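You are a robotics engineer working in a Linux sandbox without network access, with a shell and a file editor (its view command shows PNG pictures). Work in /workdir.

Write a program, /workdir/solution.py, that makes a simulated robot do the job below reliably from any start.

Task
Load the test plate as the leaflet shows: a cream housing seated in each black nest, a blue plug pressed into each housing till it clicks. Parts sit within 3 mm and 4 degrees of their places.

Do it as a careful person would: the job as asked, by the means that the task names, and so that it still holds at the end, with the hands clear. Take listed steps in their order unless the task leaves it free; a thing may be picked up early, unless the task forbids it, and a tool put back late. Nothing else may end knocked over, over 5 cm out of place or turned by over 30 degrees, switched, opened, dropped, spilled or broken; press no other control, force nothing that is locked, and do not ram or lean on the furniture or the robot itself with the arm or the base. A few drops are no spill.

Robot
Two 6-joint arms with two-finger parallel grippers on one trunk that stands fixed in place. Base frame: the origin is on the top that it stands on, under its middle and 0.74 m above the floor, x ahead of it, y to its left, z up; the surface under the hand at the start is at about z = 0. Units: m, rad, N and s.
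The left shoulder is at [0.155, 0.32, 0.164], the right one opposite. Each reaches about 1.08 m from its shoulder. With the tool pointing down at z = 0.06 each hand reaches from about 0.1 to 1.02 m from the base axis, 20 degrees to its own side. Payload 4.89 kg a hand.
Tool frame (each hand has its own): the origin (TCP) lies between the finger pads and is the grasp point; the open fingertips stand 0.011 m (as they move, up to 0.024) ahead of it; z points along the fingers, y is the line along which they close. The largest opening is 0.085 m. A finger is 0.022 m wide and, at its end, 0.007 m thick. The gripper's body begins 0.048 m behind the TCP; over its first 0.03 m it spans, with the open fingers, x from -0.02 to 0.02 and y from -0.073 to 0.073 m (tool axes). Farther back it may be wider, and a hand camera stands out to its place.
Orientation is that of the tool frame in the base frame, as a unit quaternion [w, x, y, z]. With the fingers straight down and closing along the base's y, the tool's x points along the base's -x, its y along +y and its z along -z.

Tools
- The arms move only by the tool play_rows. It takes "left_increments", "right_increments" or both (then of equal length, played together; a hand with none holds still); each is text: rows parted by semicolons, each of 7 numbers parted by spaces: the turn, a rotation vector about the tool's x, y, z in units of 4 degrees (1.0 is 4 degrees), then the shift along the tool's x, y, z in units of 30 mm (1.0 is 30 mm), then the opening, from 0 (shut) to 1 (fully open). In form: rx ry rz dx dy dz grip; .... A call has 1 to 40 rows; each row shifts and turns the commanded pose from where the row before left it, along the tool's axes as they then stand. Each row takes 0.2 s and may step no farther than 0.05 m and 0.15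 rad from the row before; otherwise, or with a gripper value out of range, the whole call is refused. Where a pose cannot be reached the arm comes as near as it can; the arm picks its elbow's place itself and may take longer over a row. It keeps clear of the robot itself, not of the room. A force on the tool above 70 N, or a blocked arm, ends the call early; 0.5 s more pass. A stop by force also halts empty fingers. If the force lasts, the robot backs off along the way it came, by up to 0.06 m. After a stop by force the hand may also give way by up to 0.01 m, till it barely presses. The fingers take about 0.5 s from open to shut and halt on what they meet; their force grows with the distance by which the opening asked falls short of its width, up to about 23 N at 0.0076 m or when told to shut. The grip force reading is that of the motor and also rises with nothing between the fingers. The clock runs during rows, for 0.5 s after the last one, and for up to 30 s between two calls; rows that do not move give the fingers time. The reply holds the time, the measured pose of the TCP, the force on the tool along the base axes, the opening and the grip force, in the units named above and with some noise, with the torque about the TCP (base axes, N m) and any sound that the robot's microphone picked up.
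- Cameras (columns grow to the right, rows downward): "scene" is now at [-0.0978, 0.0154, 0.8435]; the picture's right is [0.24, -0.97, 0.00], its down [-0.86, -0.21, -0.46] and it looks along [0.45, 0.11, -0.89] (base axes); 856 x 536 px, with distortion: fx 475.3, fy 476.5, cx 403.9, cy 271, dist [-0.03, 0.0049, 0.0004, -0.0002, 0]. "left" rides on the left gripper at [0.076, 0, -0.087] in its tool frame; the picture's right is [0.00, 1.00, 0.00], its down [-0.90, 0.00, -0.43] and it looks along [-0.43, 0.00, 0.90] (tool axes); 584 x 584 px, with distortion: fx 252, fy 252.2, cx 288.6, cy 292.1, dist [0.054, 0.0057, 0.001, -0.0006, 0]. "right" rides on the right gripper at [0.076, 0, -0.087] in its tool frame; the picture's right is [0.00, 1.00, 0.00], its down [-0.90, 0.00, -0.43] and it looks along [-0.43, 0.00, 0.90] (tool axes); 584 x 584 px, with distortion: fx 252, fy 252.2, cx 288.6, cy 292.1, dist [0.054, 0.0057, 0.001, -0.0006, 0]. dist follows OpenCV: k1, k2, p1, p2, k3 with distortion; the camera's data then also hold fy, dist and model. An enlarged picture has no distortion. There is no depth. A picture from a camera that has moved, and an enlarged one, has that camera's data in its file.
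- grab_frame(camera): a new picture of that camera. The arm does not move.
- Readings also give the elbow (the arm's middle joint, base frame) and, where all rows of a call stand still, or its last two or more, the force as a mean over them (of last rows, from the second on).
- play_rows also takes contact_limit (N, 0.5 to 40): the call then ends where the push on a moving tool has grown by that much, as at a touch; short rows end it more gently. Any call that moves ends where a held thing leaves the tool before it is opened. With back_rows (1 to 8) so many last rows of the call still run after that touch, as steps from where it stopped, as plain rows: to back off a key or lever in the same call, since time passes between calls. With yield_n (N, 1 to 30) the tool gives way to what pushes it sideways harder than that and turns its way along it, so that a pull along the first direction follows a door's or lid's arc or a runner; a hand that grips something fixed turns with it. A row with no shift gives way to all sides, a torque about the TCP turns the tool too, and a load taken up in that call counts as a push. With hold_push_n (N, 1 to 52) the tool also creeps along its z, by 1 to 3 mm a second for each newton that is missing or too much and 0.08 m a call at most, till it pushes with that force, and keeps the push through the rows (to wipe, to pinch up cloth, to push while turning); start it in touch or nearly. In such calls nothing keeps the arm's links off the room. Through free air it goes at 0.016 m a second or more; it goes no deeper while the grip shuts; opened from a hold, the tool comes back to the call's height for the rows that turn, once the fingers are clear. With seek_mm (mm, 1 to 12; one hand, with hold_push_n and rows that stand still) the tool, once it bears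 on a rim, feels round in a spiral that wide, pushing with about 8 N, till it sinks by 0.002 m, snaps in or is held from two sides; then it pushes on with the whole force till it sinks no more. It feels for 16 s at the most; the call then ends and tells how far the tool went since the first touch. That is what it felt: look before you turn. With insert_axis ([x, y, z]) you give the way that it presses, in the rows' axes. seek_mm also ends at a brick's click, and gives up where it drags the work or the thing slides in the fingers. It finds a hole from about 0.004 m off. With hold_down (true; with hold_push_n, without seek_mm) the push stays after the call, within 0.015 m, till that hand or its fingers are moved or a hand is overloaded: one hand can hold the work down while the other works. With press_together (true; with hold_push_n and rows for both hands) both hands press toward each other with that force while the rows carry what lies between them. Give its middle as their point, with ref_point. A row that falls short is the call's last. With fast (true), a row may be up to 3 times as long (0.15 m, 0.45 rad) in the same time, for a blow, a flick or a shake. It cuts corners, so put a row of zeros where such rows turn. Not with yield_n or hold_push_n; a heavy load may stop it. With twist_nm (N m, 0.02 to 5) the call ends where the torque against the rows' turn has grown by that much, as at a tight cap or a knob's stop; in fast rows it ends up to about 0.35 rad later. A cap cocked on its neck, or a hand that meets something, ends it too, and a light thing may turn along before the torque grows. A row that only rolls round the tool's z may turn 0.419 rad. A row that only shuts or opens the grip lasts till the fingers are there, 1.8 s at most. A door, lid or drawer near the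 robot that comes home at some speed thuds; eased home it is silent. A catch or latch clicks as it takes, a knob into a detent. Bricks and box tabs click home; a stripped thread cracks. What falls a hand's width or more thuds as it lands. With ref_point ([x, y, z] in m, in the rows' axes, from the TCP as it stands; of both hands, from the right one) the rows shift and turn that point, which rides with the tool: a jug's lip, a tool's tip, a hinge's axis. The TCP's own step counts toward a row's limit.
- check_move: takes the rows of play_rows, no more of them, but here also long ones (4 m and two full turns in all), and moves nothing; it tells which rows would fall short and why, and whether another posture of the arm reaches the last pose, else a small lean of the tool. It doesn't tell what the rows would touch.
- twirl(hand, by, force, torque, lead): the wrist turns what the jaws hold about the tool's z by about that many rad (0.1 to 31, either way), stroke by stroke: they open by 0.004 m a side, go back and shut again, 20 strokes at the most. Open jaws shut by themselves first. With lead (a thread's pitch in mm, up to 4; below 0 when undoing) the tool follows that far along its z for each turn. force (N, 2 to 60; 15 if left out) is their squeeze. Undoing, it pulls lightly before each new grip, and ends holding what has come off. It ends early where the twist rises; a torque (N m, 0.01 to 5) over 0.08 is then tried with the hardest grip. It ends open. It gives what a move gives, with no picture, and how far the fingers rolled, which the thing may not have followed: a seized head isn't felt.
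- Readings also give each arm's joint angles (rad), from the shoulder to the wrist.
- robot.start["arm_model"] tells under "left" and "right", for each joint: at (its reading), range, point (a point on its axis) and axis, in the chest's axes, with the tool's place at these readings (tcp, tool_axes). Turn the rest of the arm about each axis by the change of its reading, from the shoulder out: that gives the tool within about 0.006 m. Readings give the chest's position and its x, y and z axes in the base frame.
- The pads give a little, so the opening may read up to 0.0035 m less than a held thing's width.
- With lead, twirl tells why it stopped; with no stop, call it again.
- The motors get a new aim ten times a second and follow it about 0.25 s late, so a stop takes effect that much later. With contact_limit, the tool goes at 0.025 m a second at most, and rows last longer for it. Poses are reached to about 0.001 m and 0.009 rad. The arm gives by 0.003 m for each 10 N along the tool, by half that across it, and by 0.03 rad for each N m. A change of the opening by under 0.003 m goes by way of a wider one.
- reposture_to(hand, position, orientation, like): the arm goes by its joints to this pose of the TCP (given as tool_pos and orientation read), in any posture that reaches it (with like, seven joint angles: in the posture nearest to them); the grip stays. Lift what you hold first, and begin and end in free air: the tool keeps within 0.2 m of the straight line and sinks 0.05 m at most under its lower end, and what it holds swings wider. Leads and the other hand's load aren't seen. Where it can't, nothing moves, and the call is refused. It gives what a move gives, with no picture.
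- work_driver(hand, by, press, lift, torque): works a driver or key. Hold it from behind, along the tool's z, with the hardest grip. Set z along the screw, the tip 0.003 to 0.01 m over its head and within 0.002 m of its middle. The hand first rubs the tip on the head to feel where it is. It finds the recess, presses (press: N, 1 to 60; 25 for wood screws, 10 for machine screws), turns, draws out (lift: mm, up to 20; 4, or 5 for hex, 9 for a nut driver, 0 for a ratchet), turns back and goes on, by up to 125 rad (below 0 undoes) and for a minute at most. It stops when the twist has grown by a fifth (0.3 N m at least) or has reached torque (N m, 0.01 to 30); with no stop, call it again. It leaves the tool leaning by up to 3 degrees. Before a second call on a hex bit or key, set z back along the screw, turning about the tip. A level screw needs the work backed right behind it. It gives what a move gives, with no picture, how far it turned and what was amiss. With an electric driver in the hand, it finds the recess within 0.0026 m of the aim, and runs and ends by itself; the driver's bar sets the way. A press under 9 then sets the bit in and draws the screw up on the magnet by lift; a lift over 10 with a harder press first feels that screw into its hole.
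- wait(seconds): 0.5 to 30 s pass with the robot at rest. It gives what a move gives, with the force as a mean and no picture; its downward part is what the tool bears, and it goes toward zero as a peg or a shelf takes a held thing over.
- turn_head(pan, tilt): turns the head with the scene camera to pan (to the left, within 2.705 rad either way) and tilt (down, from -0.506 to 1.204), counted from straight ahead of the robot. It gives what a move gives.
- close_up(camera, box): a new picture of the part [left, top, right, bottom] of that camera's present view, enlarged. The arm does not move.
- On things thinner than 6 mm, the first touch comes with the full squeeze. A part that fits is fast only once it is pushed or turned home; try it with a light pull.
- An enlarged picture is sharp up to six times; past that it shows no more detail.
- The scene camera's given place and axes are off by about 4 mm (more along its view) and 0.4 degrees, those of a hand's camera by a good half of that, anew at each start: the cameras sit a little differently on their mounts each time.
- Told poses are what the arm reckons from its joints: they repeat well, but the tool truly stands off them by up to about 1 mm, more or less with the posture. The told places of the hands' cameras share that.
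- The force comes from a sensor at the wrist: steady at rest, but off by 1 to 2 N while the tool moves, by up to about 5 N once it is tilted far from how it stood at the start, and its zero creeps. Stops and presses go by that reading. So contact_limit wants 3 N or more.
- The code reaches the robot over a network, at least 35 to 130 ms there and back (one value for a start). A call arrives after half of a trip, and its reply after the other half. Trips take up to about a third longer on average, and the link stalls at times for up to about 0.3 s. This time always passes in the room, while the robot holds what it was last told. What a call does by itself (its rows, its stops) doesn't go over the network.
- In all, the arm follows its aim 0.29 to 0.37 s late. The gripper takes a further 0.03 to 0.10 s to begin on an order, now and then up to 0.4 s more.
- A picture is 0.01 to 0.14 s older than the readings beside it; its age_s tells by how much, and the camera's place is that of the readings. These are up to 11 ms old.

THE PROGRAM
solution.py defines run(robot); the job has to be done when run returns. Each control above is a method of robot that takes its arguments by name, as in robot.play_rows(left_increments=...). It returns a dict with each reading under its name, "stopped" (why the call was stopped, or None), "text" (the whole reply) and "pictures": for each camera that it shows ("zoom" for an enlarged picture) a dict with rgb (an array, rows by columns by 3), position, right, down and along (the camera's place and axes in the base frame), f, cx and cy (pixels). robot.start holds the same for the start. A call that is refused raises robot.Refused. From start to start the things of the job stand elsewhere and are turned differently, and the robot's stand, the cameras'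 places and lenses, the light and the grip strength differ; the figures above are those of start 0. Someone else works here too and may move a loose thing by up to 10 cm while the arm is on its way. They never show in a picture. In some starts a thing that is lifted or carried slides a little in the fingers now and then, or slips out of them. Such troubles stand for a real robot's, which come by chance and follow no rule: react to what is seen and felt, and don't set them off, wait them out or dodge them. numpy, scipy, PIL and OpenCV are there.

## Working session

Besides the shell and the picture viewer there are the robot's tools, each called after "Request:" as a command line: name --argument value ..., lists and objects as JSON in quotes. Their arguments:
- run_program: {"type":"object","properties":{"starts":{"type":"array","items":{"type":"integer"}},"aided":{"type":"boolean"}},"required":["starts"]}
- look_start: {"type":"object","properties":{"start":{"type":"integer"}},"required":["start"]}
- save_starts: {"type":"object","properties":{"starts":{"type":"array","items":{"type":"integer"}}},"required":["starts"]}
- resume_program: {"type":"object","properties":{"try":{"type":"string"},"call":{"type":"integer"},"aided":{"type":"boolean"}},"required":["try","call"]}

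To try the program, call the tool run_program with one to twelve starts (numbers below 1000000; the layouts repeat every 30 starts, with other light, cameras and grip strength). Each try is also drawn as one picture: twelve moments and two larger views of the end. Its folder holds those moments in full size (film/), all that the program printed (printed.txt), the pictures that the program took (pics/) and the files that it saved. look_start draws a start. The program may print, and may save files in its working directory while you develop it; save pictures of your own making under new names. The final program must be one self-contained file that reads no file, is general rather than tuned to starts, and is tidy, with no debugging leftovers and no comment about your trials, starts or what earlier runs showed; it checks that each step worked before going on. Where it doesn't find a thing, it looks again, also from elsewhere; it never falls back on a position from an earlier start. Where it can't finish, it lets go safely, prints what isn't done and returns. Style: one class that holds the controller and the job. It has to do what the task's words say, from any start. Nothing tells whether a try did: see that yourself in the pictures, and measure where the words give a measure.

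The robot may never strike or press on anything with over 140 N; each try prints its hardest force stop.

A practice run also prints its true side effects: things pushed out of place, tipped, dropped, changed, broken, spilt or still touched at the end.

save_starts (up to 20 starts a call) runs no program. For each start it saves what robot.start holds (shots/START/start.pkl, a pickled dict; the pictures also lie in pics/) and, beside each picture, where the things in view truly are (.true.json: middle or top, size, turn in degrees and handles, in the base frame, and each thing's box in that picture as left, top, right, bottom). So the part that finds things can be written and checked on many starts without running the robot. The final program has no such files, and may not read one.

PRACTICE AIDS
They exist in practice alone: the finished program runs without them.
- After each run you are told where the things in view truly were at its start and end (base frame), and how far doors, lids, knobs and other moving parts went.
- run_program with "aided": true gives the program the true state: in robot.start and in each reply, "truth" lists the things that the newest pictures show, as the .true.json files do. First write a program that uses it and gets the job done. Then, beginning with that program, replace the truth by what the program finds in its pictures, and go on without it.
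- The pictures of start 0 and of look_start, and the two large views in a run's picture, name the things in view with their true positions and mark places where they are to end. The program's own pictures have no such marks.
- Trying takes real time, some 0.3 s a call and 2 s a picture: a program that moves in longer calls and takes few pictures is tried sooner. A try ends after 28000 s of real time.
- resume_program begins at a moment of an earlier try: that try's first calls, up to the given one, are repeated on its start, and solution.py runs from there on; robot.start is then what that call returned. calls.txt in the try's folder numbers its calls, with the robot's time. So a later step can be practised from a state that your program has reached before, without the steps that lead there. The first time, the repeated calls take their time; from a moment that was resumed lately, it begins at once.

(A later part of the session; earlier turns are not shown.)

```bash
cd /workdir/dev; wc -l p*.py tap.py; cat mk.sh; cat p9_job.py
```

```text
   283 p1_geom.py
    87 p1_pose.py
   114 p2_shape.py
   238 p3_arm.py
   109 p4_see.py
   283 p5_fit.py
   106 p6_kind.py
   135 p7_plan.py
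    48 p8_base.py
   613 p9_job.py
    34 pb.py
   165 tap.py
  2215 total
cd /workdir/dev
cat p1_pose.py p2_shape.py p3_arm.py p4_see.py p5_fit.py p6_kind.py p7_plan.py > core.py
cat core.py p9_job.py > final.py
cat final.py tap.py > ../solution.py
# ---------------------------------------------------------------- the job

UNSEEN_ROOM = [solid([[(0.4, -2, 0), (2, 2, 0.28)], [(0.66, -2, 0), (2, 2, 2)], [(-2, -2, 0), (2, -0.59, 2)]])]
TOUCH = 6
ROUGH = 6 * MM
LEAST_WORTH = 0.18
GOOD_WORTH = 0.4
AWKWARD = 2.4


class PlateLoader:
    """Finds the plate and the parts, seats three housings and presses a plug into each."""

    def __init__(self, robot):
        self.robot, self.reading = robot, robot.start
        self.random = np.random.default_rng(0)
        self.grip = {hand: 1.0 for hand in SIDE}
        self.mats = {}
        self.mounts = dict.fromkeys(SIDE, Record(offset=np.zeros(3), agreement=0.6))
        self.fixtures = UNSEEN_ROOM
        self.scenery = []
        self.plate = self.bare = self.allowed = self.last_seen = None
        self.parts = []
        self.held = None
        self.spare = 0.0
        self.clicked = False

    # ------------------------------------------------------------ moving

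    def tool(self, hand):
        w, x, y, z = self.reading[hand + "_orientation"]
        return pose(Rotation.from_quat([x, y, z, w]).as_matrix(), self.reading[hand + "_tool_pos"])

    def joints(self, hand):
        return solve(hand, self.tool(hand))[0]

    def postures(self):
        return {hand: self.joints(hand) for hand in SIDE}

    def opening(self, hand):
        return self.reading[hand + "_opening"]

    def play(self, hand, poses, **guards):
        """Takes the tool through the poses. False if a touch that the guards ask for ends the move."""
        for first in range(0, len(poses), 39):
            stretch = np.array([self.tool(hand), *poses[first:first + 39], poses[:first + 39][-1]])
            steps = inverse(stretch[:-1]) @ stretch[1:]
            rows = np.c_[rotation_of(steps) / (4 * DEGREE), steps[:, :3, 3] / 0.03, [self.grip[hand]] * len(steps)]
            text = "; ".join(" ".join(f"{value:.5f}" for value in row) for row in rows)
            self.reading = self.robot.play_rows(**{hand + "_increments": text}, **guards)
            stopped = self.reading["stopped"]
            self.clicked |= "snap" in self.reading["text"]
            if self.held and self.is_lost():
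                raise RuntimeError(f"the {self.held.part.kind.name} has slipped out")
            if stopped and (not guards or "its limit" in stopped or "blocked" in stopped):
                raise RuntimeError(stopped)
            if stopped:
                return False
        return True

    def is_lost(self):
        return (self.opening(self.held.hand) < self.held.width - 8 * MM
                or "left the tool" in (self.reading["stopped"] or ""))

    def line(self, hand, goal, step=0.02, **guards):
        return self.play(hand, straight(self.tool(hand), goal, step), **guards)

    def set_grip(self, hand, opening):
        if self.grip[hand] != opening / WIDEST:
            self.grip[hand] = opening / WIDEST
            self.play(hand, [self.tool(hand)])

    def room(self, without=None):
        """All that an arm must keep off, apart from the bench and the other arm."""
        parts = [part for part in self.parts if part is not without and not (self.held and part is self.held.part)]
        return TRUNK + self.fixtures + obstacles_of(parts)

    def travel(self, hand, goal):
        """Takes the arm to a posture by a free way; a part is carried low and gently."""
        balls = gripper_balls(self.opening(hand))
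        loaded = self.held and self.held.hand == hand
        if loaded:
            balls = np.vstack([balls, carried(self.held.part.kind.balls, self.held.pose)])
        obstacles = self.room() + [floor(0.025)] + arm_rods(OTHER[hand], self.joints(OTHER[hand]), self.spare)
        way = route(hand, self.joints(hand), goal, lambda joints: clearance(hand, joints, balls, obstacles),
                    12 if loaded else -1.5, self.random)
        if way is None:
            raise RuntimeError(f"no free way for the {hand} arm")
        step, poses = 0.025 if loaded else 0.04, []
        for start, end in zip(way, way[1:]):
            fine = forward(hand, [start, *sweep(start, end, 0.004)])[0]
            distance, angle = apart(fine[:-1], fine[1:])
            run = np.cumsum(np.maximum(distance / step, angle / 0.13))
            marks = np.searchsorted(run, np.linspace(0, run[-1], int(run[-1]) + 2)[1:-1])
            poses += [*fine[marks + 1], fine[-1], fine[-1]]
        self.play(hand, poses)
        if apart(self.tool(hand), poses[-1])[0] > 0.015:
            self.spare = min(self.spare + 0.01, 0.03)
            raise RuntimeError(f"the {hand} arm fell short")

    def park(self, hand, posture):
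        if np.abs(self.joints(hand) - posture).max() > 0.03:
            self.travel(hand, posture)

    def make_way(self, hand, postures):
        """Parks the other arm; where this hand's arm hinders that, it rises first."""
        other = OTHER[hand]
        try:
            self.park(other, postures[other])
        except RuntimeError:
            self.park(hand, hanging(hand, self.joints(hand)[0], 0.27, 0.62))
            self.park(other, postures[other])

    def back_off(self, hand, distance):
        """Draws the open hand back along its own axis, as far as it is free to."""
        poses = straight(self.tool(hand), self.tool(hand) @ shift(z=-distance), 0.015)
        gaps = clearance(hand, solve(hand, poses), gripper_balls(self.opening(hand)), TRUNK + self.fixtures)
        count = np.argmax(np.r_[gaps, -1] < min(gaps[0], 0) - MM)
        self.play(hand, poses[:count])

    # ------------------------------------------------------------ looking

    def view_of(self, camera, picture):
        view = make_view(picture, self.mats.get(camera, MAT))
        if camera in SIDE:
            tool = self.tool(camera)
            if self.mounts[camera].agreement < 0.78 and self.opening(camera) > WIDEST - MM:
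                self.mounts[camera] = max(self.mounts[camera], mount_error(view, tool), key=lambda m: m.agreement)
            view.eye -= tool[:3, :3] @ self.mounts[camera].offset
        return masked(view, [part for hand in SIDE for part in robot_solids(hand, self.tool(hand), self.opening(hand))])

    def look(self, camera):
        self.reading = self.robot.wait(seconds=0.5)
        picture = self.robot.grab_frame(camera=camera)["pictures"][camera]
        mat = mat_colour(picture["rgb"])
        if mat is not None:
            self.mats[camera] = mat
        return self.view_of(camera, picture)

    def zoom(self, camera, view, points):
        """An enlarged view of some points in the camera's present view."""
        pixels, _ = project(view, points)
        box = np.clip([pixels.min(0) - 12, pixels.max(0) + 12], 0, view.clear.shape[::-1])
        return self.view_of(camera, self.robot.close_up(camera=camera, box=box.astype(int).ravel().tolist())["pictures"]["zoom"])

    def face(self, point, eyes=()):
        """Brings a hand's camera near a point, away from earlier eyes. Gives that hand, or None."""
        look = plan_look(point, eyes, self.room() + [floor(0.06)], self.postures(), self.random)
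        if look is None:
            return None
        self.make_way(look.hand, look.postures)
        self.set_grip(look.hand, WIDEST)
        self.travel(look.hand, look.postures[look.hand])
        return look.hand

    def look_at(self, point, eyes=()):
        """A list with the view of a point from near, or an empty one where no camera gets there."""
        camera = self.face(point, eyes)
        return [self.look(camera)] if camera else []

    def things(self, without=None):
        """All that is known to show in the pictures, as convex solids with their colours."""
        return self.scenery + [(points, part.kind.colour) for part in self.parts if part is not without
                               for points in solids_of(part.kind.model, part.pose)]

    def clear_for(self, view, part, colour="none"):
        """The view without all that stands before a part, and without the other things of a colour."""
        return uncovered(among(view, self.things(part)), middle_of(part), colour)

    def look_round(self):
        """First views of the bench. The left shoulder keeps still: it is low enough to hit a housing."""
        for hand in SIDE:
            self.line(hand, shift(z=max(0.4 - self.tool(hand)[2, 3], 0)) @ self.tool(hand), 0.04)
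        self.travel("right", hanging("right", 0, 0.3, 0.62))
        swing, views = self.joints("left")[0], []
        for hand, posture in (("left", hanging("left", swing, 0.4, 0.42, 2.9)),
                              ("left", hanging("left", swing, 0.27, 0.62, -QUARTER))):
            self.travel(hand, posture)
            views.append(self.look(hand))
        views.append(self.look("scene"))
        self.travel("left", hanging("left", swing, 0.27, 0.62))
        for T in (shift(0.4, 0, 0.42) @ turn(z=2.6), shift(0.27, 0.1, 0.33)):
            self.travel("right", solve("right", T @ DOWN)[0])
            views.append(self.look("right"))
        return views

    def map_bench(self, views):
        """Finds the plate, the leaflet and the bare mat. True if the plate shows clearly."""
        self.plate, agreement = find_plate(views)
        leaflet, _ = find_leaflet(views, self.plate)
        mat = np.max([colour_on(BENCH, view, "mat")[0] for view in views], 0) > 0.8
        mat = ndimage.binary_opening(mat, np.ones((3, 3))) & (BENCH[..., 1] > self.plate[1, 3] - 0.42)
        if not mat.any():
            return False
        low, high = np.percentile(BENCH[mat], [0.2, 99.8], axis=0)
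        self.allowed = ((BENCH > low - 0.01) & (BENCH < high + 0.01)).all(2)
        self.bare = mat & (BENCH[..., 1] > self.plate[1, 3] - 0.34)
        self.fixtures = fixtures_of(self.plate, leaflet, max(high[0] - 0.02, self.plate[0, 3] + 0.3))
        self.scenery = [(solids_of(BOARD, leaflet)[0], "cream blue")]
        self.scenery += [(upright, "") for upright in solids_of(PLATE, self.plate)[4::4]]
        self.last_seen = self.plate[:3, 3]
        return agreement > 0.4

    def missing(self):
        return [kind for kind in (HOUSINGS, PLUGS) if sum(part.kind is kind for part in self.parts) < 3]

    def levels_at(self, spot):
        """The heights on which a part may lie near a spot: the bench, or the plate and its nests."""
        x, y, _ = place(inverse(self.plate), spot)
        return (0, 0.012, 0.031) if -0.15 < x < 0.09 and abs(y) < 0.19 else (0,)

    def find_parts(self, views, tumbled=False):
        """Adds the parts that the views show and that aren't known yet."""
        for kind in self.missing():
            tried = []
            while kind in self.missing() and len(tried) < (3 if tumbled else 8):
                views = [among(view, self.things()) for view in views]
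                rest = [masked(view, [points for points, _ in view.things]) for view in views]
                spots = [spot for spot in likely_spots(kind, rest, self.allowed)
                         if all(length(spot - other) > 0.03 for other in tried)]
                if not spots:
                    break
                tried.append(spots[0])
                levels = self.levels_at(spots[0])
                found = identify(kind, kind.rests, spots[0], levels, views, kind.reach)
                if tumbled and found[1] < GOOD_WORTH:
                    found = better(found, identify(kind, kind.tumbles, spots[0], levels[::2], views, kind.reach))
                balls = carried(kind.balls, found[0])
                if found[1] > LEAST_WORTH and room_gaps(balls[:, :3], 0.3 * balls[:, 3], obstacles_of(self.parts)).min() > 0:
                    self.parts.append(new_part(kind, found[0], ROUGH))

    def survey(self):
        views = self.look_round()
        self.map_bench(views)
        self.find_parts(views)
        for _ in range(3):
            views += self.look_at(place(self.plate, (0.03, 0, 0.03)))
            if self.map_bench(views):
                return
        raise RuntimeError("the plate can't be made out")

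    def search_parts(self):
        """Looks over the bench, outward from where a part was last seen, till all six are known."""
        spots = [self.plate[:3, 3] + (x, y, 0) for x in (-0.27, -0.05, 0.14) for y in (-0.3, -0.1, 0.1, 0.3)]
        views = []
        for spot in [self.last_seen, *sorted(spots, key=lambda spot: length(spot - self.last_seen))]:
            if self.missing():
                spot = (*spot[:2], 0.08 if HOUSINGS in self.missing() else 0.02)
                views = views[-1:] or self.look_at(spot)
                views += self.look_at(spot, [view.eye for view in views])
                self.find_parts(views, tumbled=True)

    def lose(self, part):
        """Forgets a part, which may have fallen and may have knocked others."""
        self.parts = [other for other in self.parts if other is not part]
        self.last_seen = part.pose[:3, 3]
        for other in self.parts:
            if part.kind is HOUSINGS and length((other.pose - part.pose)[:2, 3]) < 0.2:
                other.margin = ROUGH

    def locate(self, part, view, reaches, enough):
        """The part's pose in a view: as it was thought to lie, else any way up within the reaches."""
        kind, views, spot = part.kind, [among(view, self.things(part))], middle_of(part)
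        found, levels = refit(kind, part.pose, views), self.levels_at(spot)
        for reach in reaches:
            if found[1] < enough:
                found = better(found, identify(kind, kind.rests, spot, levels, views, reach))
        if found[1] < enough / 2:
            found = better(found, identify(kind, kind.tumbles, spot, levels[::2], views, reaches[0]))
        if found[1] < LEAST_WORTH:
            self.lose(part)
            raise RuntimeError(f"the {kind.name} isn't where it was")
        return spun_like(found[0], part.pose) if kind is PLUGS else found[0]

    def settle_plug(self, plug, view):
        """A plug's size tells its distance only roughly: slides it along the line of sight onto what it lies on."""
        if angle_between(plug.pose[:3, 2], UP) < 4 * DEGREE:
            plug.pose = spun_like(shift(*plug.pose[:3, 3]), plug.pose)
        lowest = place(plug.pose, PLUG.points)[:, 2].min()
        spot = place(inverse(self.plate), middle_of(plug))[:2]
        under = ((PLATE.boxes[:, 0, :2] < spot) & (spot < PLATE.boxes[:, 1, :2])).all(1)
        air = lowest - max([top for top in PLATE.boxes[under, 1, 2] if top < lowest + 4 * MM], default=0)
        sight = middle_of(plug) - view.eye
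        plug.pose = shift(*sight / -sight[2] * (air - MM if air < 0.013 else 5 * MM)) @ plug.pose
< truncated lines 303-354 >
...n [part for part in self.loose() if room_gaps(balls[:, :3], balls[:, 3], obstacles_of([part])).min() < 2 * MM]

    def moves_now(self, part, goals, hands=SIDE):
        return plan_moves(part, goals, self.room(part), self.postures(), hands)

    def moves_later(self, part, nests):
        """Ways to bring a part to its next place once some more nests are loaded."""
        waiting = [self.place_of(kind, nest) for kind, nest in self.open_places()
                   if kind is part.kind and not (kind is HOUSINGS and nest in nests)]
        done = [other for other in self.parts if other.nest is not None]
        done += [new_part(HOUSINGS, self.place_of(HOUSINGS, nest), 1.5 * MM) for nest in nests]
        postures = self.postures()
        for hand, nest in itertools.product(SIDE, nests):
            over = solve(hand, shift(z=0.1) @ self.place_of(HOUSINGS, nest) @ DOWN)[0]
            postures[hand] = postures[hand] if np.isnan(over).any() else over
        return plan_moves(part, waiting[:1] if part.kind is HOUSINGS else waiting[-1:],
                          TRUNK + self.fixtures + obstacles_of(done), postures)

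    def free_stands(self, part, stands):
        """Poses on bare mat, clear of all things and of the low shoulders, the nearest to the plate first."""
        spare = ndimage.distance_transform_edt(self.bare) * CELL
        spots = BENCH[::5, ::5][spare[::5, ::5] > 0.03]
        spots = spots[np.min([length((spots - shoulder_of(hand))[:, :2]) for hand in SIDE], 0) > 0.29]
        room, poses = self.room(part), [part.pose]
        for spot in spots[np.argsort(length(spots - self.plate[:3, 3]))]:
            for T in shift(*spot) @ stands:
                balls = carried(part.kind.balls, T)
                cells = (balls[:, 1::-1] - BENCH[0, 0, 1::-1]).T / CELL
                if (all(length(T[:3, 3] - other[:3, 3]) > 0.07 or apart(T, other)[1] > 0.1 for other in poses)
                        and (ndimage.map_coordinates(spare, cells, order=0) > balls[:, 3] + 0.008).all()
                        and room_gaps(balls[:, :3], balls[:, 3], room).min() > 0.025):
                    poses.append(T)
        return poses[1:101]

    def plan_setting_down(self, part):
        """A move that stands a part where it can be taken at any time, or at least stands it better."""
        nests = [nest for kind, nest in self.open_places() if kind is HOUSINGS]
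        nests = nests if part.kind is PLUGS else nests[:-1]
        upright = angle_between(part.pose[:3, 2], UP) < 0.3
        for number, stands in enumerate(part.kind.stands[:1 if upright else None]):
            for move in self.moves_now(part, self.free_stands(part, stands))[:25]:
                if number or any(later.cost < AWKWARD - 0.6 for later in self.moves_later(new_part(part.kind, move.goal), nests)):
                    return Record(**vars(move), nest=None)
        return None

    def choose_move(self):
        """The next move: it fills the next place, unless that would shut in a part that is still loose."""
        kind, nest = self.open_places()[0]
        blocking = self.in_the_way(kind, nest)
        best, least, shut_in = None, np.inf, blocking or self.loose(kind)
        for part in self.loose(kind):
            if any(other is not part for other in blocking):
                continue
            for move in self.moves_now(part, [self.place_of(kind, nest)])[:1]:
                others = [other for other in self.loose() if other is not part and kind is HOUSINGS]
                later = [min([later.cost for later in self.moves_later(other, [nest])] + [5]) for other in others]
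                if move.cost + sum(later) < least:
                    best, least = Record(**vars(move), nest=nest), move.cost + sum(later)
                    shut_in = [other for other, cost in zip(others, later) if cost > AWKWARD]
        for part in sorted(shut_in, key=lambda part: part.handled):
            move = self.plan_setting_down(part) if part.handled < (3 if best else 7) else None
            if move:
                return move
        return best

    # ------------------------------------------------------------ handling

    def approach(self, move):
        """Brings the open hand over the part and measures it; gives the move for where it truly lies."""
        part, hand, grasps = move.part, move.hand, move.part.kind.grasps
        for _ in range(4):
            self.make_way(hand, move.postures)
            self.set_grip(hand, grasps.opening[move.first])
            self.travel(hand, solve(hand, part.pose @ grasps.tool[move.first] @ shift(z=-part.kind.hover))[0])
            self.find_again(part, hand)
            moves = plan_moves(part, [move.goal], self.room(part), self.postures(), [hand], move.first)
            if not moves:
                break
            move = Record(**moves[0].__dict__, nest=move.nest)
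            hover = part.pose @ grasps.tool[move.first] @ shift(z=-part.kind.hover)
            distance, angle = apart(self.tool(hand), hover)
            if distance < 0.02 and angle < 0.2 and np.abs(self.joints(OTHER[hand]) - move.postures[OTHER[hand]]).max() < 0.03:
                self.set_grip(hand, grasps.opening[move.first])
                self.line(hand, hover)
                return move
        raise RuntimeError(f"the {part.kind.name} can't be taken as planned")

    def pick(self, move):
        part, hand, grasps = move.part, move.hand, move.part.kind.grasps
        grasp = part.pose @ grasps.tool[move.first]
        if not self.line(hand, grasp, 0.01, contact_limit=TOUCH):
            if apart(self.tool(hand), grasp)[0] > 5 * MM:
                raise RuntimeError(f"the hand met something over the {part.kind.name}")
            self.line(hand, self.tool(hand) @ shift(z=-2 * MM))
        self.set_grip(hand, 0)
        if abs(self.opening(hand) + MM - grasps.width[move.first]) > 0.07 * grasps.width[move.first] + 2 * MM:
            raise RuntimeError(f"the {part.kind.name} isn't held as it should be")
        self.held = Record(hand=hand, part=part, pose=inverse(grasps.tool[move.second]), width=self.opening(hand),
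                           opening=grasps.opening[move.first], origin=self.tool(hand), lift=move.lift)
        self.play(hand, straight(self.tool(hand), shift(z=0.025) @ grasp, 0.01)
                  + straight(shift(z=0.025) @ grasp, move.lift, 0.015))

    def measure_held(self, view):
        """Measures how the part sits in the fingers; it can slide and tip between the pads."""
        held, kind, tool = self.held, self.held.part.kind, self.tool(self.held.hand)
        held.part.pose = start = tool @ held.pose
        T, agreement = fit_in_hand(kind, start, self.clear_for(view, held.part, kind.colour), tool)
        if agreement < 0.5:
            raise RuntimeError(f"the {kind.name} can't be made out in the hand")
        held.part.pose = spun_like(T, start) if kind is PLUGS else T
        held.pose = inverse(tool) @ held.part.pose

    def measure_plate(self, view):
        """Measures the plate anew, so that the arm's small error is the same for part and nest."""
        view = masked(view, [points for part in self.parts for points in solids_of(part.kind.model, part.pose)])
        T, agreement = fit(PLATE, self.plate, [view], LEVEL, (6, 4, 3, 2, 2, 1.5))
        if agreement < 0.3 or apart(T, self.plate)[0] > 8 * MM:
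            raise RuntimeError("the plate can't be made out")
        self.plate = T
        self.fixtures[0] = solid(PLATE.boxes, T)

    def bring(self, T, step, **guards):
        """Moves the held part straight to a pose."""
        return self.line(self.held.hand, T @ inverse(self.held.pose), step, **guards)

    def ease(self, T):
        """Moves the held part to a pose through what should be free air; at a touch it goes back."""
        outset = self.tool(self.held.hand)
        if not self.bring(T, 0.01, contact_limit=TOUCH):
            self.line(self.held.hand, outset, 0.01)
            raise RuntimeError(f"the {self.held.part.kind.name} has met something")

    def height_over(self, T):
        return (self.tool(self.held.hand) @ self.held.pose)[2, 3] - T[2, 3]

    def seat_housing(self, nest, view):
        hand = self.held.hand
        self.measure_held(view)
        self.measure_plate(view)
        seat = self.place_of(HOUSINGS, nest)
        self.ease(shift(z=0.04) @ seat @ shift(x=6 * MM))
        for x, y in ((0.5, 0), (0.5, 0), (2, 0), (0.5, 1.5), (0.5, -1.5), (-0.7, 0)):
            aim = seat @ shift(x * MM, y * MM)
            self.ease(shift(z=0.016) @ aim @ shift(x=1.5 * MM))
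            self.bring(shift(z=-5 * MM) @ aim, 0.003, contact_limit=TOUCH)
            if self.height_over(seat) < 2.5 * MM:
                return
            self.line(hand, shift(z=0.01) @ self.tool(hand))
            self.measure_held(self.look(hand))
        raise RuntimeError("the housing doesn't go into its nest")

    def press_plug(self, nest, view):
        hand, plug, housing = self.held.hand, self.held.part, self.home(HOUSINGS, nest)
        plug.pose = self.tool(hand) @ self.held.pose
        if not self.is_in_place(housing, view):
            raise RuntimeError("the housing has left its place")
        close = self.zoom(hand, view, np.vstack([place(T, 1.5 * PLUG.points) for T in (plug.pose, housing.pose @ PORT)]))
        self.measure_held(close)
        housing.pose, _ = fit(HOUSING, housing.pose, [self.clear_for(close, housing, HOUSINGS.colour)],
                              (1e-4, 1e-4, 0.003, 0.002, 0.002, 1e-5), (2, 1.5, 1, 1))
        port = spun_like(housing.pose @ PORT, plug.pose)
        self.ease(shift(z=0.03) @ port)
        self.ease(shift(z=0.013) @ port)
        self.clicked = False
        self.bring(shift(z=-8 * MM) @ port, 0.002, contact_limit=16)
        if not self.clicked:
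            axis = (self.tool(hand)[:3, :3].T @ -port[:3, 2]).round(4).tolist()
            self.play(hand, [self.tool(hand)] * 8, hold_push_n=20, seek_mm=4, insert_axis=axis)
        if not self.clicked:
            raise RuntimeError("the plug hasn't clicked")
        plug.clicked = True

    def is_in_place(self, part, view):
        """Measures a part against its place; one that is off counts as loose again."""
        self.measure_plate(view)
        aim = self.plate @ SEATS[part.nest] if part.kind is HOUSINGS else self.place_of(PLUGS, part.nest)
        view = self.clear_for(view, part, part.kind.colour)
        part.pose, agreement = fit(part.kind.model, aim, [view], (1e-4, 1e-4, 0.03, 0.005, 0.005, 1e-5), FINE)
        distance, angle = apart(part.pose, aim)
        if (agreement < 0.33 or coloured_share(part.kind, part.pose, view) < 0.7
                or distance > part.kind.leeway or angle > 4 * DEGREE):
            part.nest, part.margin = None, ROUGH
        return part.nest is not None

    def let_go(self):
        held, self.held = self.held, None
        held.part.pose, held.part.margin = self.tool(held.hand) @ held.pose, MM
        held.part.handled += 1
        self.set_grip(held.hand, held.opening)
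        self.back_off(held.hand, held.part.kind.hover)

    def put(self, move):
        part, hand = move.part, move.hand
        self.travel(hand, solve(hand, move.hover)[0])
        view = self.look(hand)
        if move.nest is None:
            self.measure_held(view)
            goal = spun_like(move.goal, part.pose) if part.kind is PLUGS else move.goal
            self.ease(shift(z=0.012) @ goal)
            self.bring(shift(z=-6 * MM) @ goal, 0.003, contact_limit=4)
        elif part.kind is HOUSINGS:
            self.seat_housing(move.nest, view)
        else:
            self.press_plug(move.nest, view)
        self.let_go()
        part.nest, part.doubts = move.nest, dict.fromkeys(SIDE, 0.0)
        if move.nest is None:
            self.find_again(part, hand)
        elif not self.is_in_place(part, self.look(hand)):
            raise RuntimeError(f"the {part.kind.name} hasn't stayed in its place")

    def recover(self, hand):
        """After a setback: a part still held goes back to where it was, and the hand comes clear."""
        if self.held and not self.is_lost():
            if self.tool(hand)[2, 3] > 0.06:
                self.line(hand, shift(z=0.025) @ self.tool(hand), 0.01, contact_limit=TOUCH)
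            self.travel(hand, solve(hand, self.held.lift)[0])
            self.line(hand, shift(z=0.025) @ self.held.origin)
            self.line(hand, shift(z=-3 * MM) @ self.held.origin, 0.004, contact_limit=4)
            self.let_go()
            return
        if self.held:
            self.held.part.pose = self.tool(hand) @ self.held.pose
            self.lose(self.held.part)
            self.held = None
        self.set_grip(hand, min(max(self.opening(hand) + 0.025, self.grip[hand] * WIDEST), WIDEST))
        if self.tool(hand)[2, 3] < 0.24:
            self.back_off(hand, 0.24 - self.tool(hand)[2, 3])

    def next_move(self):
        """The next move, or None where there is none even after a close look at the loose parts."""
        while True:
            self.search_parts()
            self.look_over([part for part in self.parts if len(self.levels_at(middle_of(part))) > 1])
            move = self.choose_move()
            if move or not self.look_over(self.loose()):
                return move

    def load(self):
        """Fills the places one by one; after a setback it tries again, rather with another grasp."""
        for _ in range(30):
            move = None
            try:
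                move = self.next_move() if self.open_places() else None
                if move is None:
                    return
                move = self.approach(move)
                self.pick(move)
                self.put(move)
            except (RuntimeError, self.robot.Refused) as setback:
                print("setback:", setback)
                if move:
                    doubt = 0.4 * self.random.random(len(move.part.kind.grasps.cost))
                    doubt[move.first] += 0.4
                    move.part.doubts[move.hand] += doubt
                    self.recover(move.hand)

    def stand_clear(self):
        """Sets down what is still held, right where it is, and raises both arms."""
        if self.held:
            self.line(self.held.hand, shift(z=-0.3) @ self.tool(self.held.hand), 0.005, contact_limit=4)
            self.let_go()
        for hand in SIDE:
            self.park(hand, parkings(hand, self.joints(hand)[0], self.room())[0])

    def work(self):
        for stages in ((self.survey, self.load), (self.stand_clear,)):
            try:
                for stage in stages:
                    stage()
            except (RuntimeError, ValueError, self.robot.Refused) as trouble:
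                print("can't go on:", trouble)
        for kind, nest in self.open_places():
            print(f"not done: no {kind.name} in nest {nest + 1}")


def run(robot):
    PlateLoader(robot).work()
```

```bash
cd /workdir/dev; sed -n 298,358p p9_job.py; cat p1_pose.py p2_shape.py
```

```text
        """Looks from near at the parts that are only roughly known. False if there was none."""
        rough = [part for part in parts if part.margin == ROUGH]
        for part in rough:
            part.margin = MM
            camera = self.face(middle_of(part))
            if camera and (part.nest is None or not self.is_in_place(part, self.look(camera))):
                self.find_again(part, camera)
                self.claim(part)
        return bool(rough)

    def claim(self, part):
        """Counts a part as placed if it is found sitting in an open place; a plug must have clicked there."""
        for kind, nest in self.open_places():
            distance, angle = apart(spun_like(part.pose, self.place_of(kind, nest)) if kind is PLUGS else part.pose,
                                    self.place_of(kind, nest))
            if kind is part.kind and distance < kind.leeway and angle < 5 * DEGREE and (kind is HOUSINGS or part.clicked):
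                part.nest = nest

    # ------------------------------------------------------------ choosing

    def loose(self, kind=None):
        return [part for part in self.parts if part.nest is None and (kind is None or part.kind is kind)]

    def home(self, kind, nest):
        return next((part for part in self.parts if part.kind is kind and part.nest == nest), None)

    def open_places(self):
        """The places still to fill, in the leaflet's order: (kind of part, nest)."""
        return [(kind, nest) for kind in (HOUSINGS, PLUGS) for nest in range(3) if not self.home(kind, nest)]

    def place_of(self, kind, nest):
        housing = self.home(HOUSINGS, nest)
        seat = housing.pose if housing else self.plate @ SEATS[nest]
        return seat @ PORT if kind is PLUGS else seat

    def in_the_way(self, kind, nest):
        """The loose parts that lie where a part is to go."""
        balls = carried(kind.balls, self.place_of(kind, nest))
        return [part for part in self.loose() if room_gaps(balls[:, :3], balls[:, 3], obstacles_of([part])).min() < 2 * MM]

    def moves_now(self, part, goals, hands=SIDE):
        return plan_moves(part, goals, self.room(part), self.postures(), hands)

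    def moves_later(self, part, nests):
        """Ways to bring a part to its next place once some more nests are loaded."""
        waiting = [self.place_of(kind, nest) for kind, nest in self.open_places()
                   if kind is part.kind and not (kind is HOUSINGS and nest in nests)]
        done = [other for other in self.parts if other.nest is not None]
        done += [new_part(HOUSINGS, self.place_of(HOUSINGS, nest), 1.5 * MM) for nest in nests]
        postures = self.postures()
        for hand, nest in itertools.product(SIDE, nests):
            over = solve(hand, shift(z=0.1) @ self.place_of(HOUSINGS, nest) @ DOWN)[0]
            postures[hand] = postures[hand] if np.isnan(over).any() else over
        return plan_moves(part, waiting[:1] if part.kind is HOUSINGS else waiting[-1:],
                          TRUNK + self.fixtures + obstacles_of(done), postures)

    def free_stands(self, part, stands):
        """Poses on bare mat, clear of all things and of the low shoulders, the nearest to the plate first."""
        spare = ndimage.distance_transform_edt(self.bare) * CELL
        spots = BENCH[::5, ::5][spare[::5, ::5] > 0.03]
        spots = spots[np.min([length((spots - shoulder_of(hand))[:, :2]) for hand in SIDE], 0) > 0.29]
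"""Loads the test plate: a housing into each nest, then a plug into each housing."""
import itertools
from types import SimpleNamespace as Record

import cv2
import numpy as np
from scipy import ndimage
from scipy.optimize import linear_sum_assignment
from scipy.sparse import csr_matrix
from scipy.sparse.csgraph import dijkstra
from scipy.spatial import ConvexHull
from scipy.spatial.distance import cdist
from scipy.spatial.transform import Rotation

MM = 0.001
DEGREE = np.pi / 180
AHEAD, LEFT, UP = np.eye(3)


# ---------------------------------------------------------------- poses

def length(v):
    return np.linalg.norm(v, axis=-1)


def unit(v):
    return np.asarray(v, float) / np.maximum(length(v), 1e-12)[..., None]


def wrap(angle):
    return (angle + np.pi) % (2 * np.pi) - np.pi


def pose(rotation, position):
    T = np.tile(np.eye(4), np.shape(position)[:-1] + (1, 1))
    T[..., :3, :3], T[..., :3, 3] = rotation, position
    return T


def shift(x=0.0, y=0.0, z=0.0):
    return pose(np.eye(3), (x, y, z))


def turn(x=0.0, y=0.0, z=0.0):
    return pose(cv2.Rodrigues(np.array([x, y, z], float))[0], (0, 0, 0))


def inverse(T):
    return np.linalg.inv(T)


def place(T, points):
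    return np.asarray(points, float) @ T[:3, :3].T + T[:3, 3]


def rotation_of(T):
    return Rotation.from_matrix(T[..., :3, :3]).as_rotvec()


def heading(T):
    return np.arctan2(T[1, 0], T[0, 0])


def angle_between(a, b):
    return np.arccos(np.clip((a * b).sum(-1), -1, 1))


def apart(A, B):
    """Distance and angle between two poses."""
    return length((A - B)[..., :3, 3]), length(rotation_of(inverse(A) @ B))


def spun_like(T, other):
    """The pose with T's place and z axis that is turned least from the other pose."""
    about = np.cross(other[:3, 2], T[:3, 2])
    return pose((turn(*unit(about) * angle_between(other[:3, 2], T[:3, 2])) @ other)[:3, :3], T[:3, 3])


def straight(A, B, step):
    """Poses on the straight way from A (left out) to B."""
    distance, angle = apart(A, B)
    count = int(max(distance / step, angle / (3 * step))) + 1
    about = rotation_of(inverse(A) @ B)
    return [pose((A @ turn(*about * s))[:3, :3], A[:3, 3] + s * (B - A)[:3, 3])
            for s in np.arange(1, count + 1) / count]


# ---------------------------------------------------------------- shapes (drawn in mm)

def block(x, y, z):
    return list(itertools.product(x, y, z))


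def rounded(x, y, radius, heights):
    """Upright prism on a rectangle with round corners."""
    corners = [(x[1] - radius, y[1] - radius), (x[0] + radius, y[1] - radius),
               (x[0] + radius, y[0] + radius), (x[1] - radius, y[0] + radius)]
    return [(cx + radius * np.cos(a), cy + radius * np.sin(a), z)
            for k, (cx, cy) in enumerate(corners)
            for a in (k + np.arange(4) / 3) * np.pi / 2 for z in heights]


def turned(axis, centre, *sections):
    """Round body along an axis; each section is (place on the axis, radius)."""
    return [np.insert(np.add(centre, radius * np.array([np.cos(a), np.sin(a)])), axis, along)
            for along, radius in sections for a in np.arange(24) * np.pi / 12]


def shape(solids, soft=(), circles=(), spacing=2.5):
    """Model made of convex solids, with points along every edge that a picture may show.

    Edges of soft solids show in outline only. Circles are marks on a face:
    (axis, side that faces out, centre, place on the axis, radius).
    An edge row holds point, direction, both face normals and whether it is sharp.
    """
    rows, planes, corners = [], [], []
    for number, points in enumerate([*solids, *soft]):
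        points = np.array(points, float)
        hull = ConvexHull(points)
        corners.append(points[hull.vertices] * MM)
        planes.append(np.unique(hull.equations.round(5), axis=0) * (1, 1, 1, MM))
        for face, neighbours in enumerate(hull.neighbors):
            for opposite, other in enumerate(neighbours):
                first, second = hull.equations[[face, other], :3]
                if other < face or first @ second > 0.9995:
                    continue
                a, b = points[np.delete(hull.simplices[face], opposite)]
                count = max(1, round(length(b - a) / spacing))
                sharp = number < len(solids) and first @ second < 0.75
                rows += [[*(a + (b - a) * (k + 0.5) / count) * MM, *unit(b - a), *first, *second, sharp]
                         for k in range(count)]
    for axis, side, centre, along, radius in circles:
        normal = np.eye(3)[axis] * side
        for a in np.linspace(0, 2 * np.pi, max(10, int(9 * radius / spacing)), endpoint=False):
            spoke = np.insert([np.cos(a), np.sin(a)], axis, 0)
            point = np.insert(np.array(centre, float), axis, along) + radius * spoke
            rows.append([*point * MM, *np.cross(normal, spoke), *normal, *normal, True])
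    points = np.vstack(corners)
    return Record(edges=np.array(rows), planes=planes, corners=corners, points=points,
                  middle=(points.min(0) + points.max(0)) / 2, size=np.ptp(points, axis=0),
                  boxes=np.array([(part.min(0), part.max(0)) for part in corners]))


# Housing: origin under the middle of its foot, x toward the connector, the tube at -x.
HOUSING = shape(
    solids=[
        [(x, y, z) for x, z in ((45.2, 0), (9.8, 0), (0, 4), (-11, 14), (45.2, 14)) for y in (-23.5, 23.5)],
        block((-22, 45.5), (-22.6, 22.6), (33, 66.3)),
        block((-22, 11.7), (-23.8, 23.8), (62.7, 66.5)),
        block((47, 72.5), (-12.9, 12.9), (90.8, 92.3)),
        *(block((71.2, 73.5), (side * y, side * (y + 2.3)), z)
          for side in (1, -1) for y, z in ((15.7, (11, 68.5)), (11.9, (67, 92.6)))),
        block((-57.5, -22), (-22.8, 22.8), (65, 66.8)),
        turned(0, (0, 70.3), (-73.5, 19.2), (-68.7, 19.2)),
        turned(2, (-4.9, 0), (66, 14.5), (80.6, 14.5)),
    ],
    soft=[
        block((47, 72.5), (-17, 17), (11, 67.3)),
        block((47, 72), (-12.8, 12.8), (60, 92)),
        rounded((-70.5, 46), (-25.3, 25.3), 7, (19.8, 32.8)) + rounded((-70.5, 46), (-23.5, 23.5), 5, (14.3,)),
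        rounded((-22, 46), (-26, 26), 4, (32, 45.3)),
        turned(0, (0, 70.3), (-68.7, 18), (-32.4, 17.5), (-17.5, 11)),
        rounded((11.3, 45.2), (-15, 15), 4, (66, 83)) + rounded((12.8, 45.2), (-13, 13), 3, (85.5,)),
        turned(1, (45.3, 97.1), (7.5, 7.3), (11.2, 7.3)) + block((38, 52.6), (7.5, 11.2), (85,)),
    ],
    circles=[(2, 1, (-4.9, 0), 80.6, 11.5), (0, -1, (0, 70.3), -73.5, 15.2),
             (2, 1, (69, -9.7), 94.5, 1.6), (2, 1, (69, 9.7), 94.5, 1.6)])

# Plug: origin under the middle of its spigot.
PLUG = shape(
    solids=[],
    soft=[turned(2, (0, 0), (7.5, 14.35), (8.8, 14.35), (10, 13.8)),
          turned(2, (0, 0), (0, 9.6), (2, 10.9), (7.5, 10.9)),
          turned(2, (0, 0), (10, 8.8), (25, 8.8), (26, 7.9))],
    circles=[(2, 1, (0, 0), 26, 7.9), (2, 1, (0, 0), 10, 13.8)], spacing=1.5)

# Plate: origin on the bench under the middle nest's screws, x toward the uprights.
NEST_Y = (110, 0, -110)
PLATE = shape(
    solids=[rounded((-126.5, 0), (-174, 174), 46, (0, 12)) + block((72,), (-174, 174), (0, 12))]
    + [np.add(solid, (0, y, 0)) for y in NEST_Y for solid in (
        rounded((-68.5, 54.5), (-33.6, 33.6), 3, (12, 30)),
        block((32.5, 54.5), (11, 33.6), (30, 43.3)),
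        block((32.5, 54.5), (-33.6, -11), (30, 43.3)),
        block((54.8, 62), (-33.6, 33.6), (12, 133.3)))],
    circles=[mark for y in NEST_Y for mark in (
        (2, 1, (0, y - 12), 30.3, 3.1), (2, 1, (0, y + 12), 30.3, 3.1), (0, -1, (y, 101.5), 54.5, 17.3))],
    spacing=4)
NEST_TOPS = shape([block((-68.5, 54.5), (y - 33.6, y + 33.6), (28, 30)) for y in NEST_Y], spacing=50)

# The pads of the open fingers, in the tool frame.
PADS = shape([[(x, side * y, z)
               for x, inner, tip in ((11.2, 44, 9.3), (7.7, 43.8, 12.5), (-7.3, 42.8, 12.5), (-10.8, 42.6, 9.3))
               for y in (inner, 49.2) for z in (tip, -25)] for side in (1, -1)], spacing=1.5)

# Leaflet: origin under the middle of its lower edge, from which it leans back along x.
BOARD = shape([[(x + thick, y, z) for x, z in ((0, 0), (150, 264)) for y in (-210, 210) for thick in (0, 2)]],
              spacing=10)
BOARD_FOOT = shape([block((0, 100), (-210, 210), (0, 1))], spacing=50)
```

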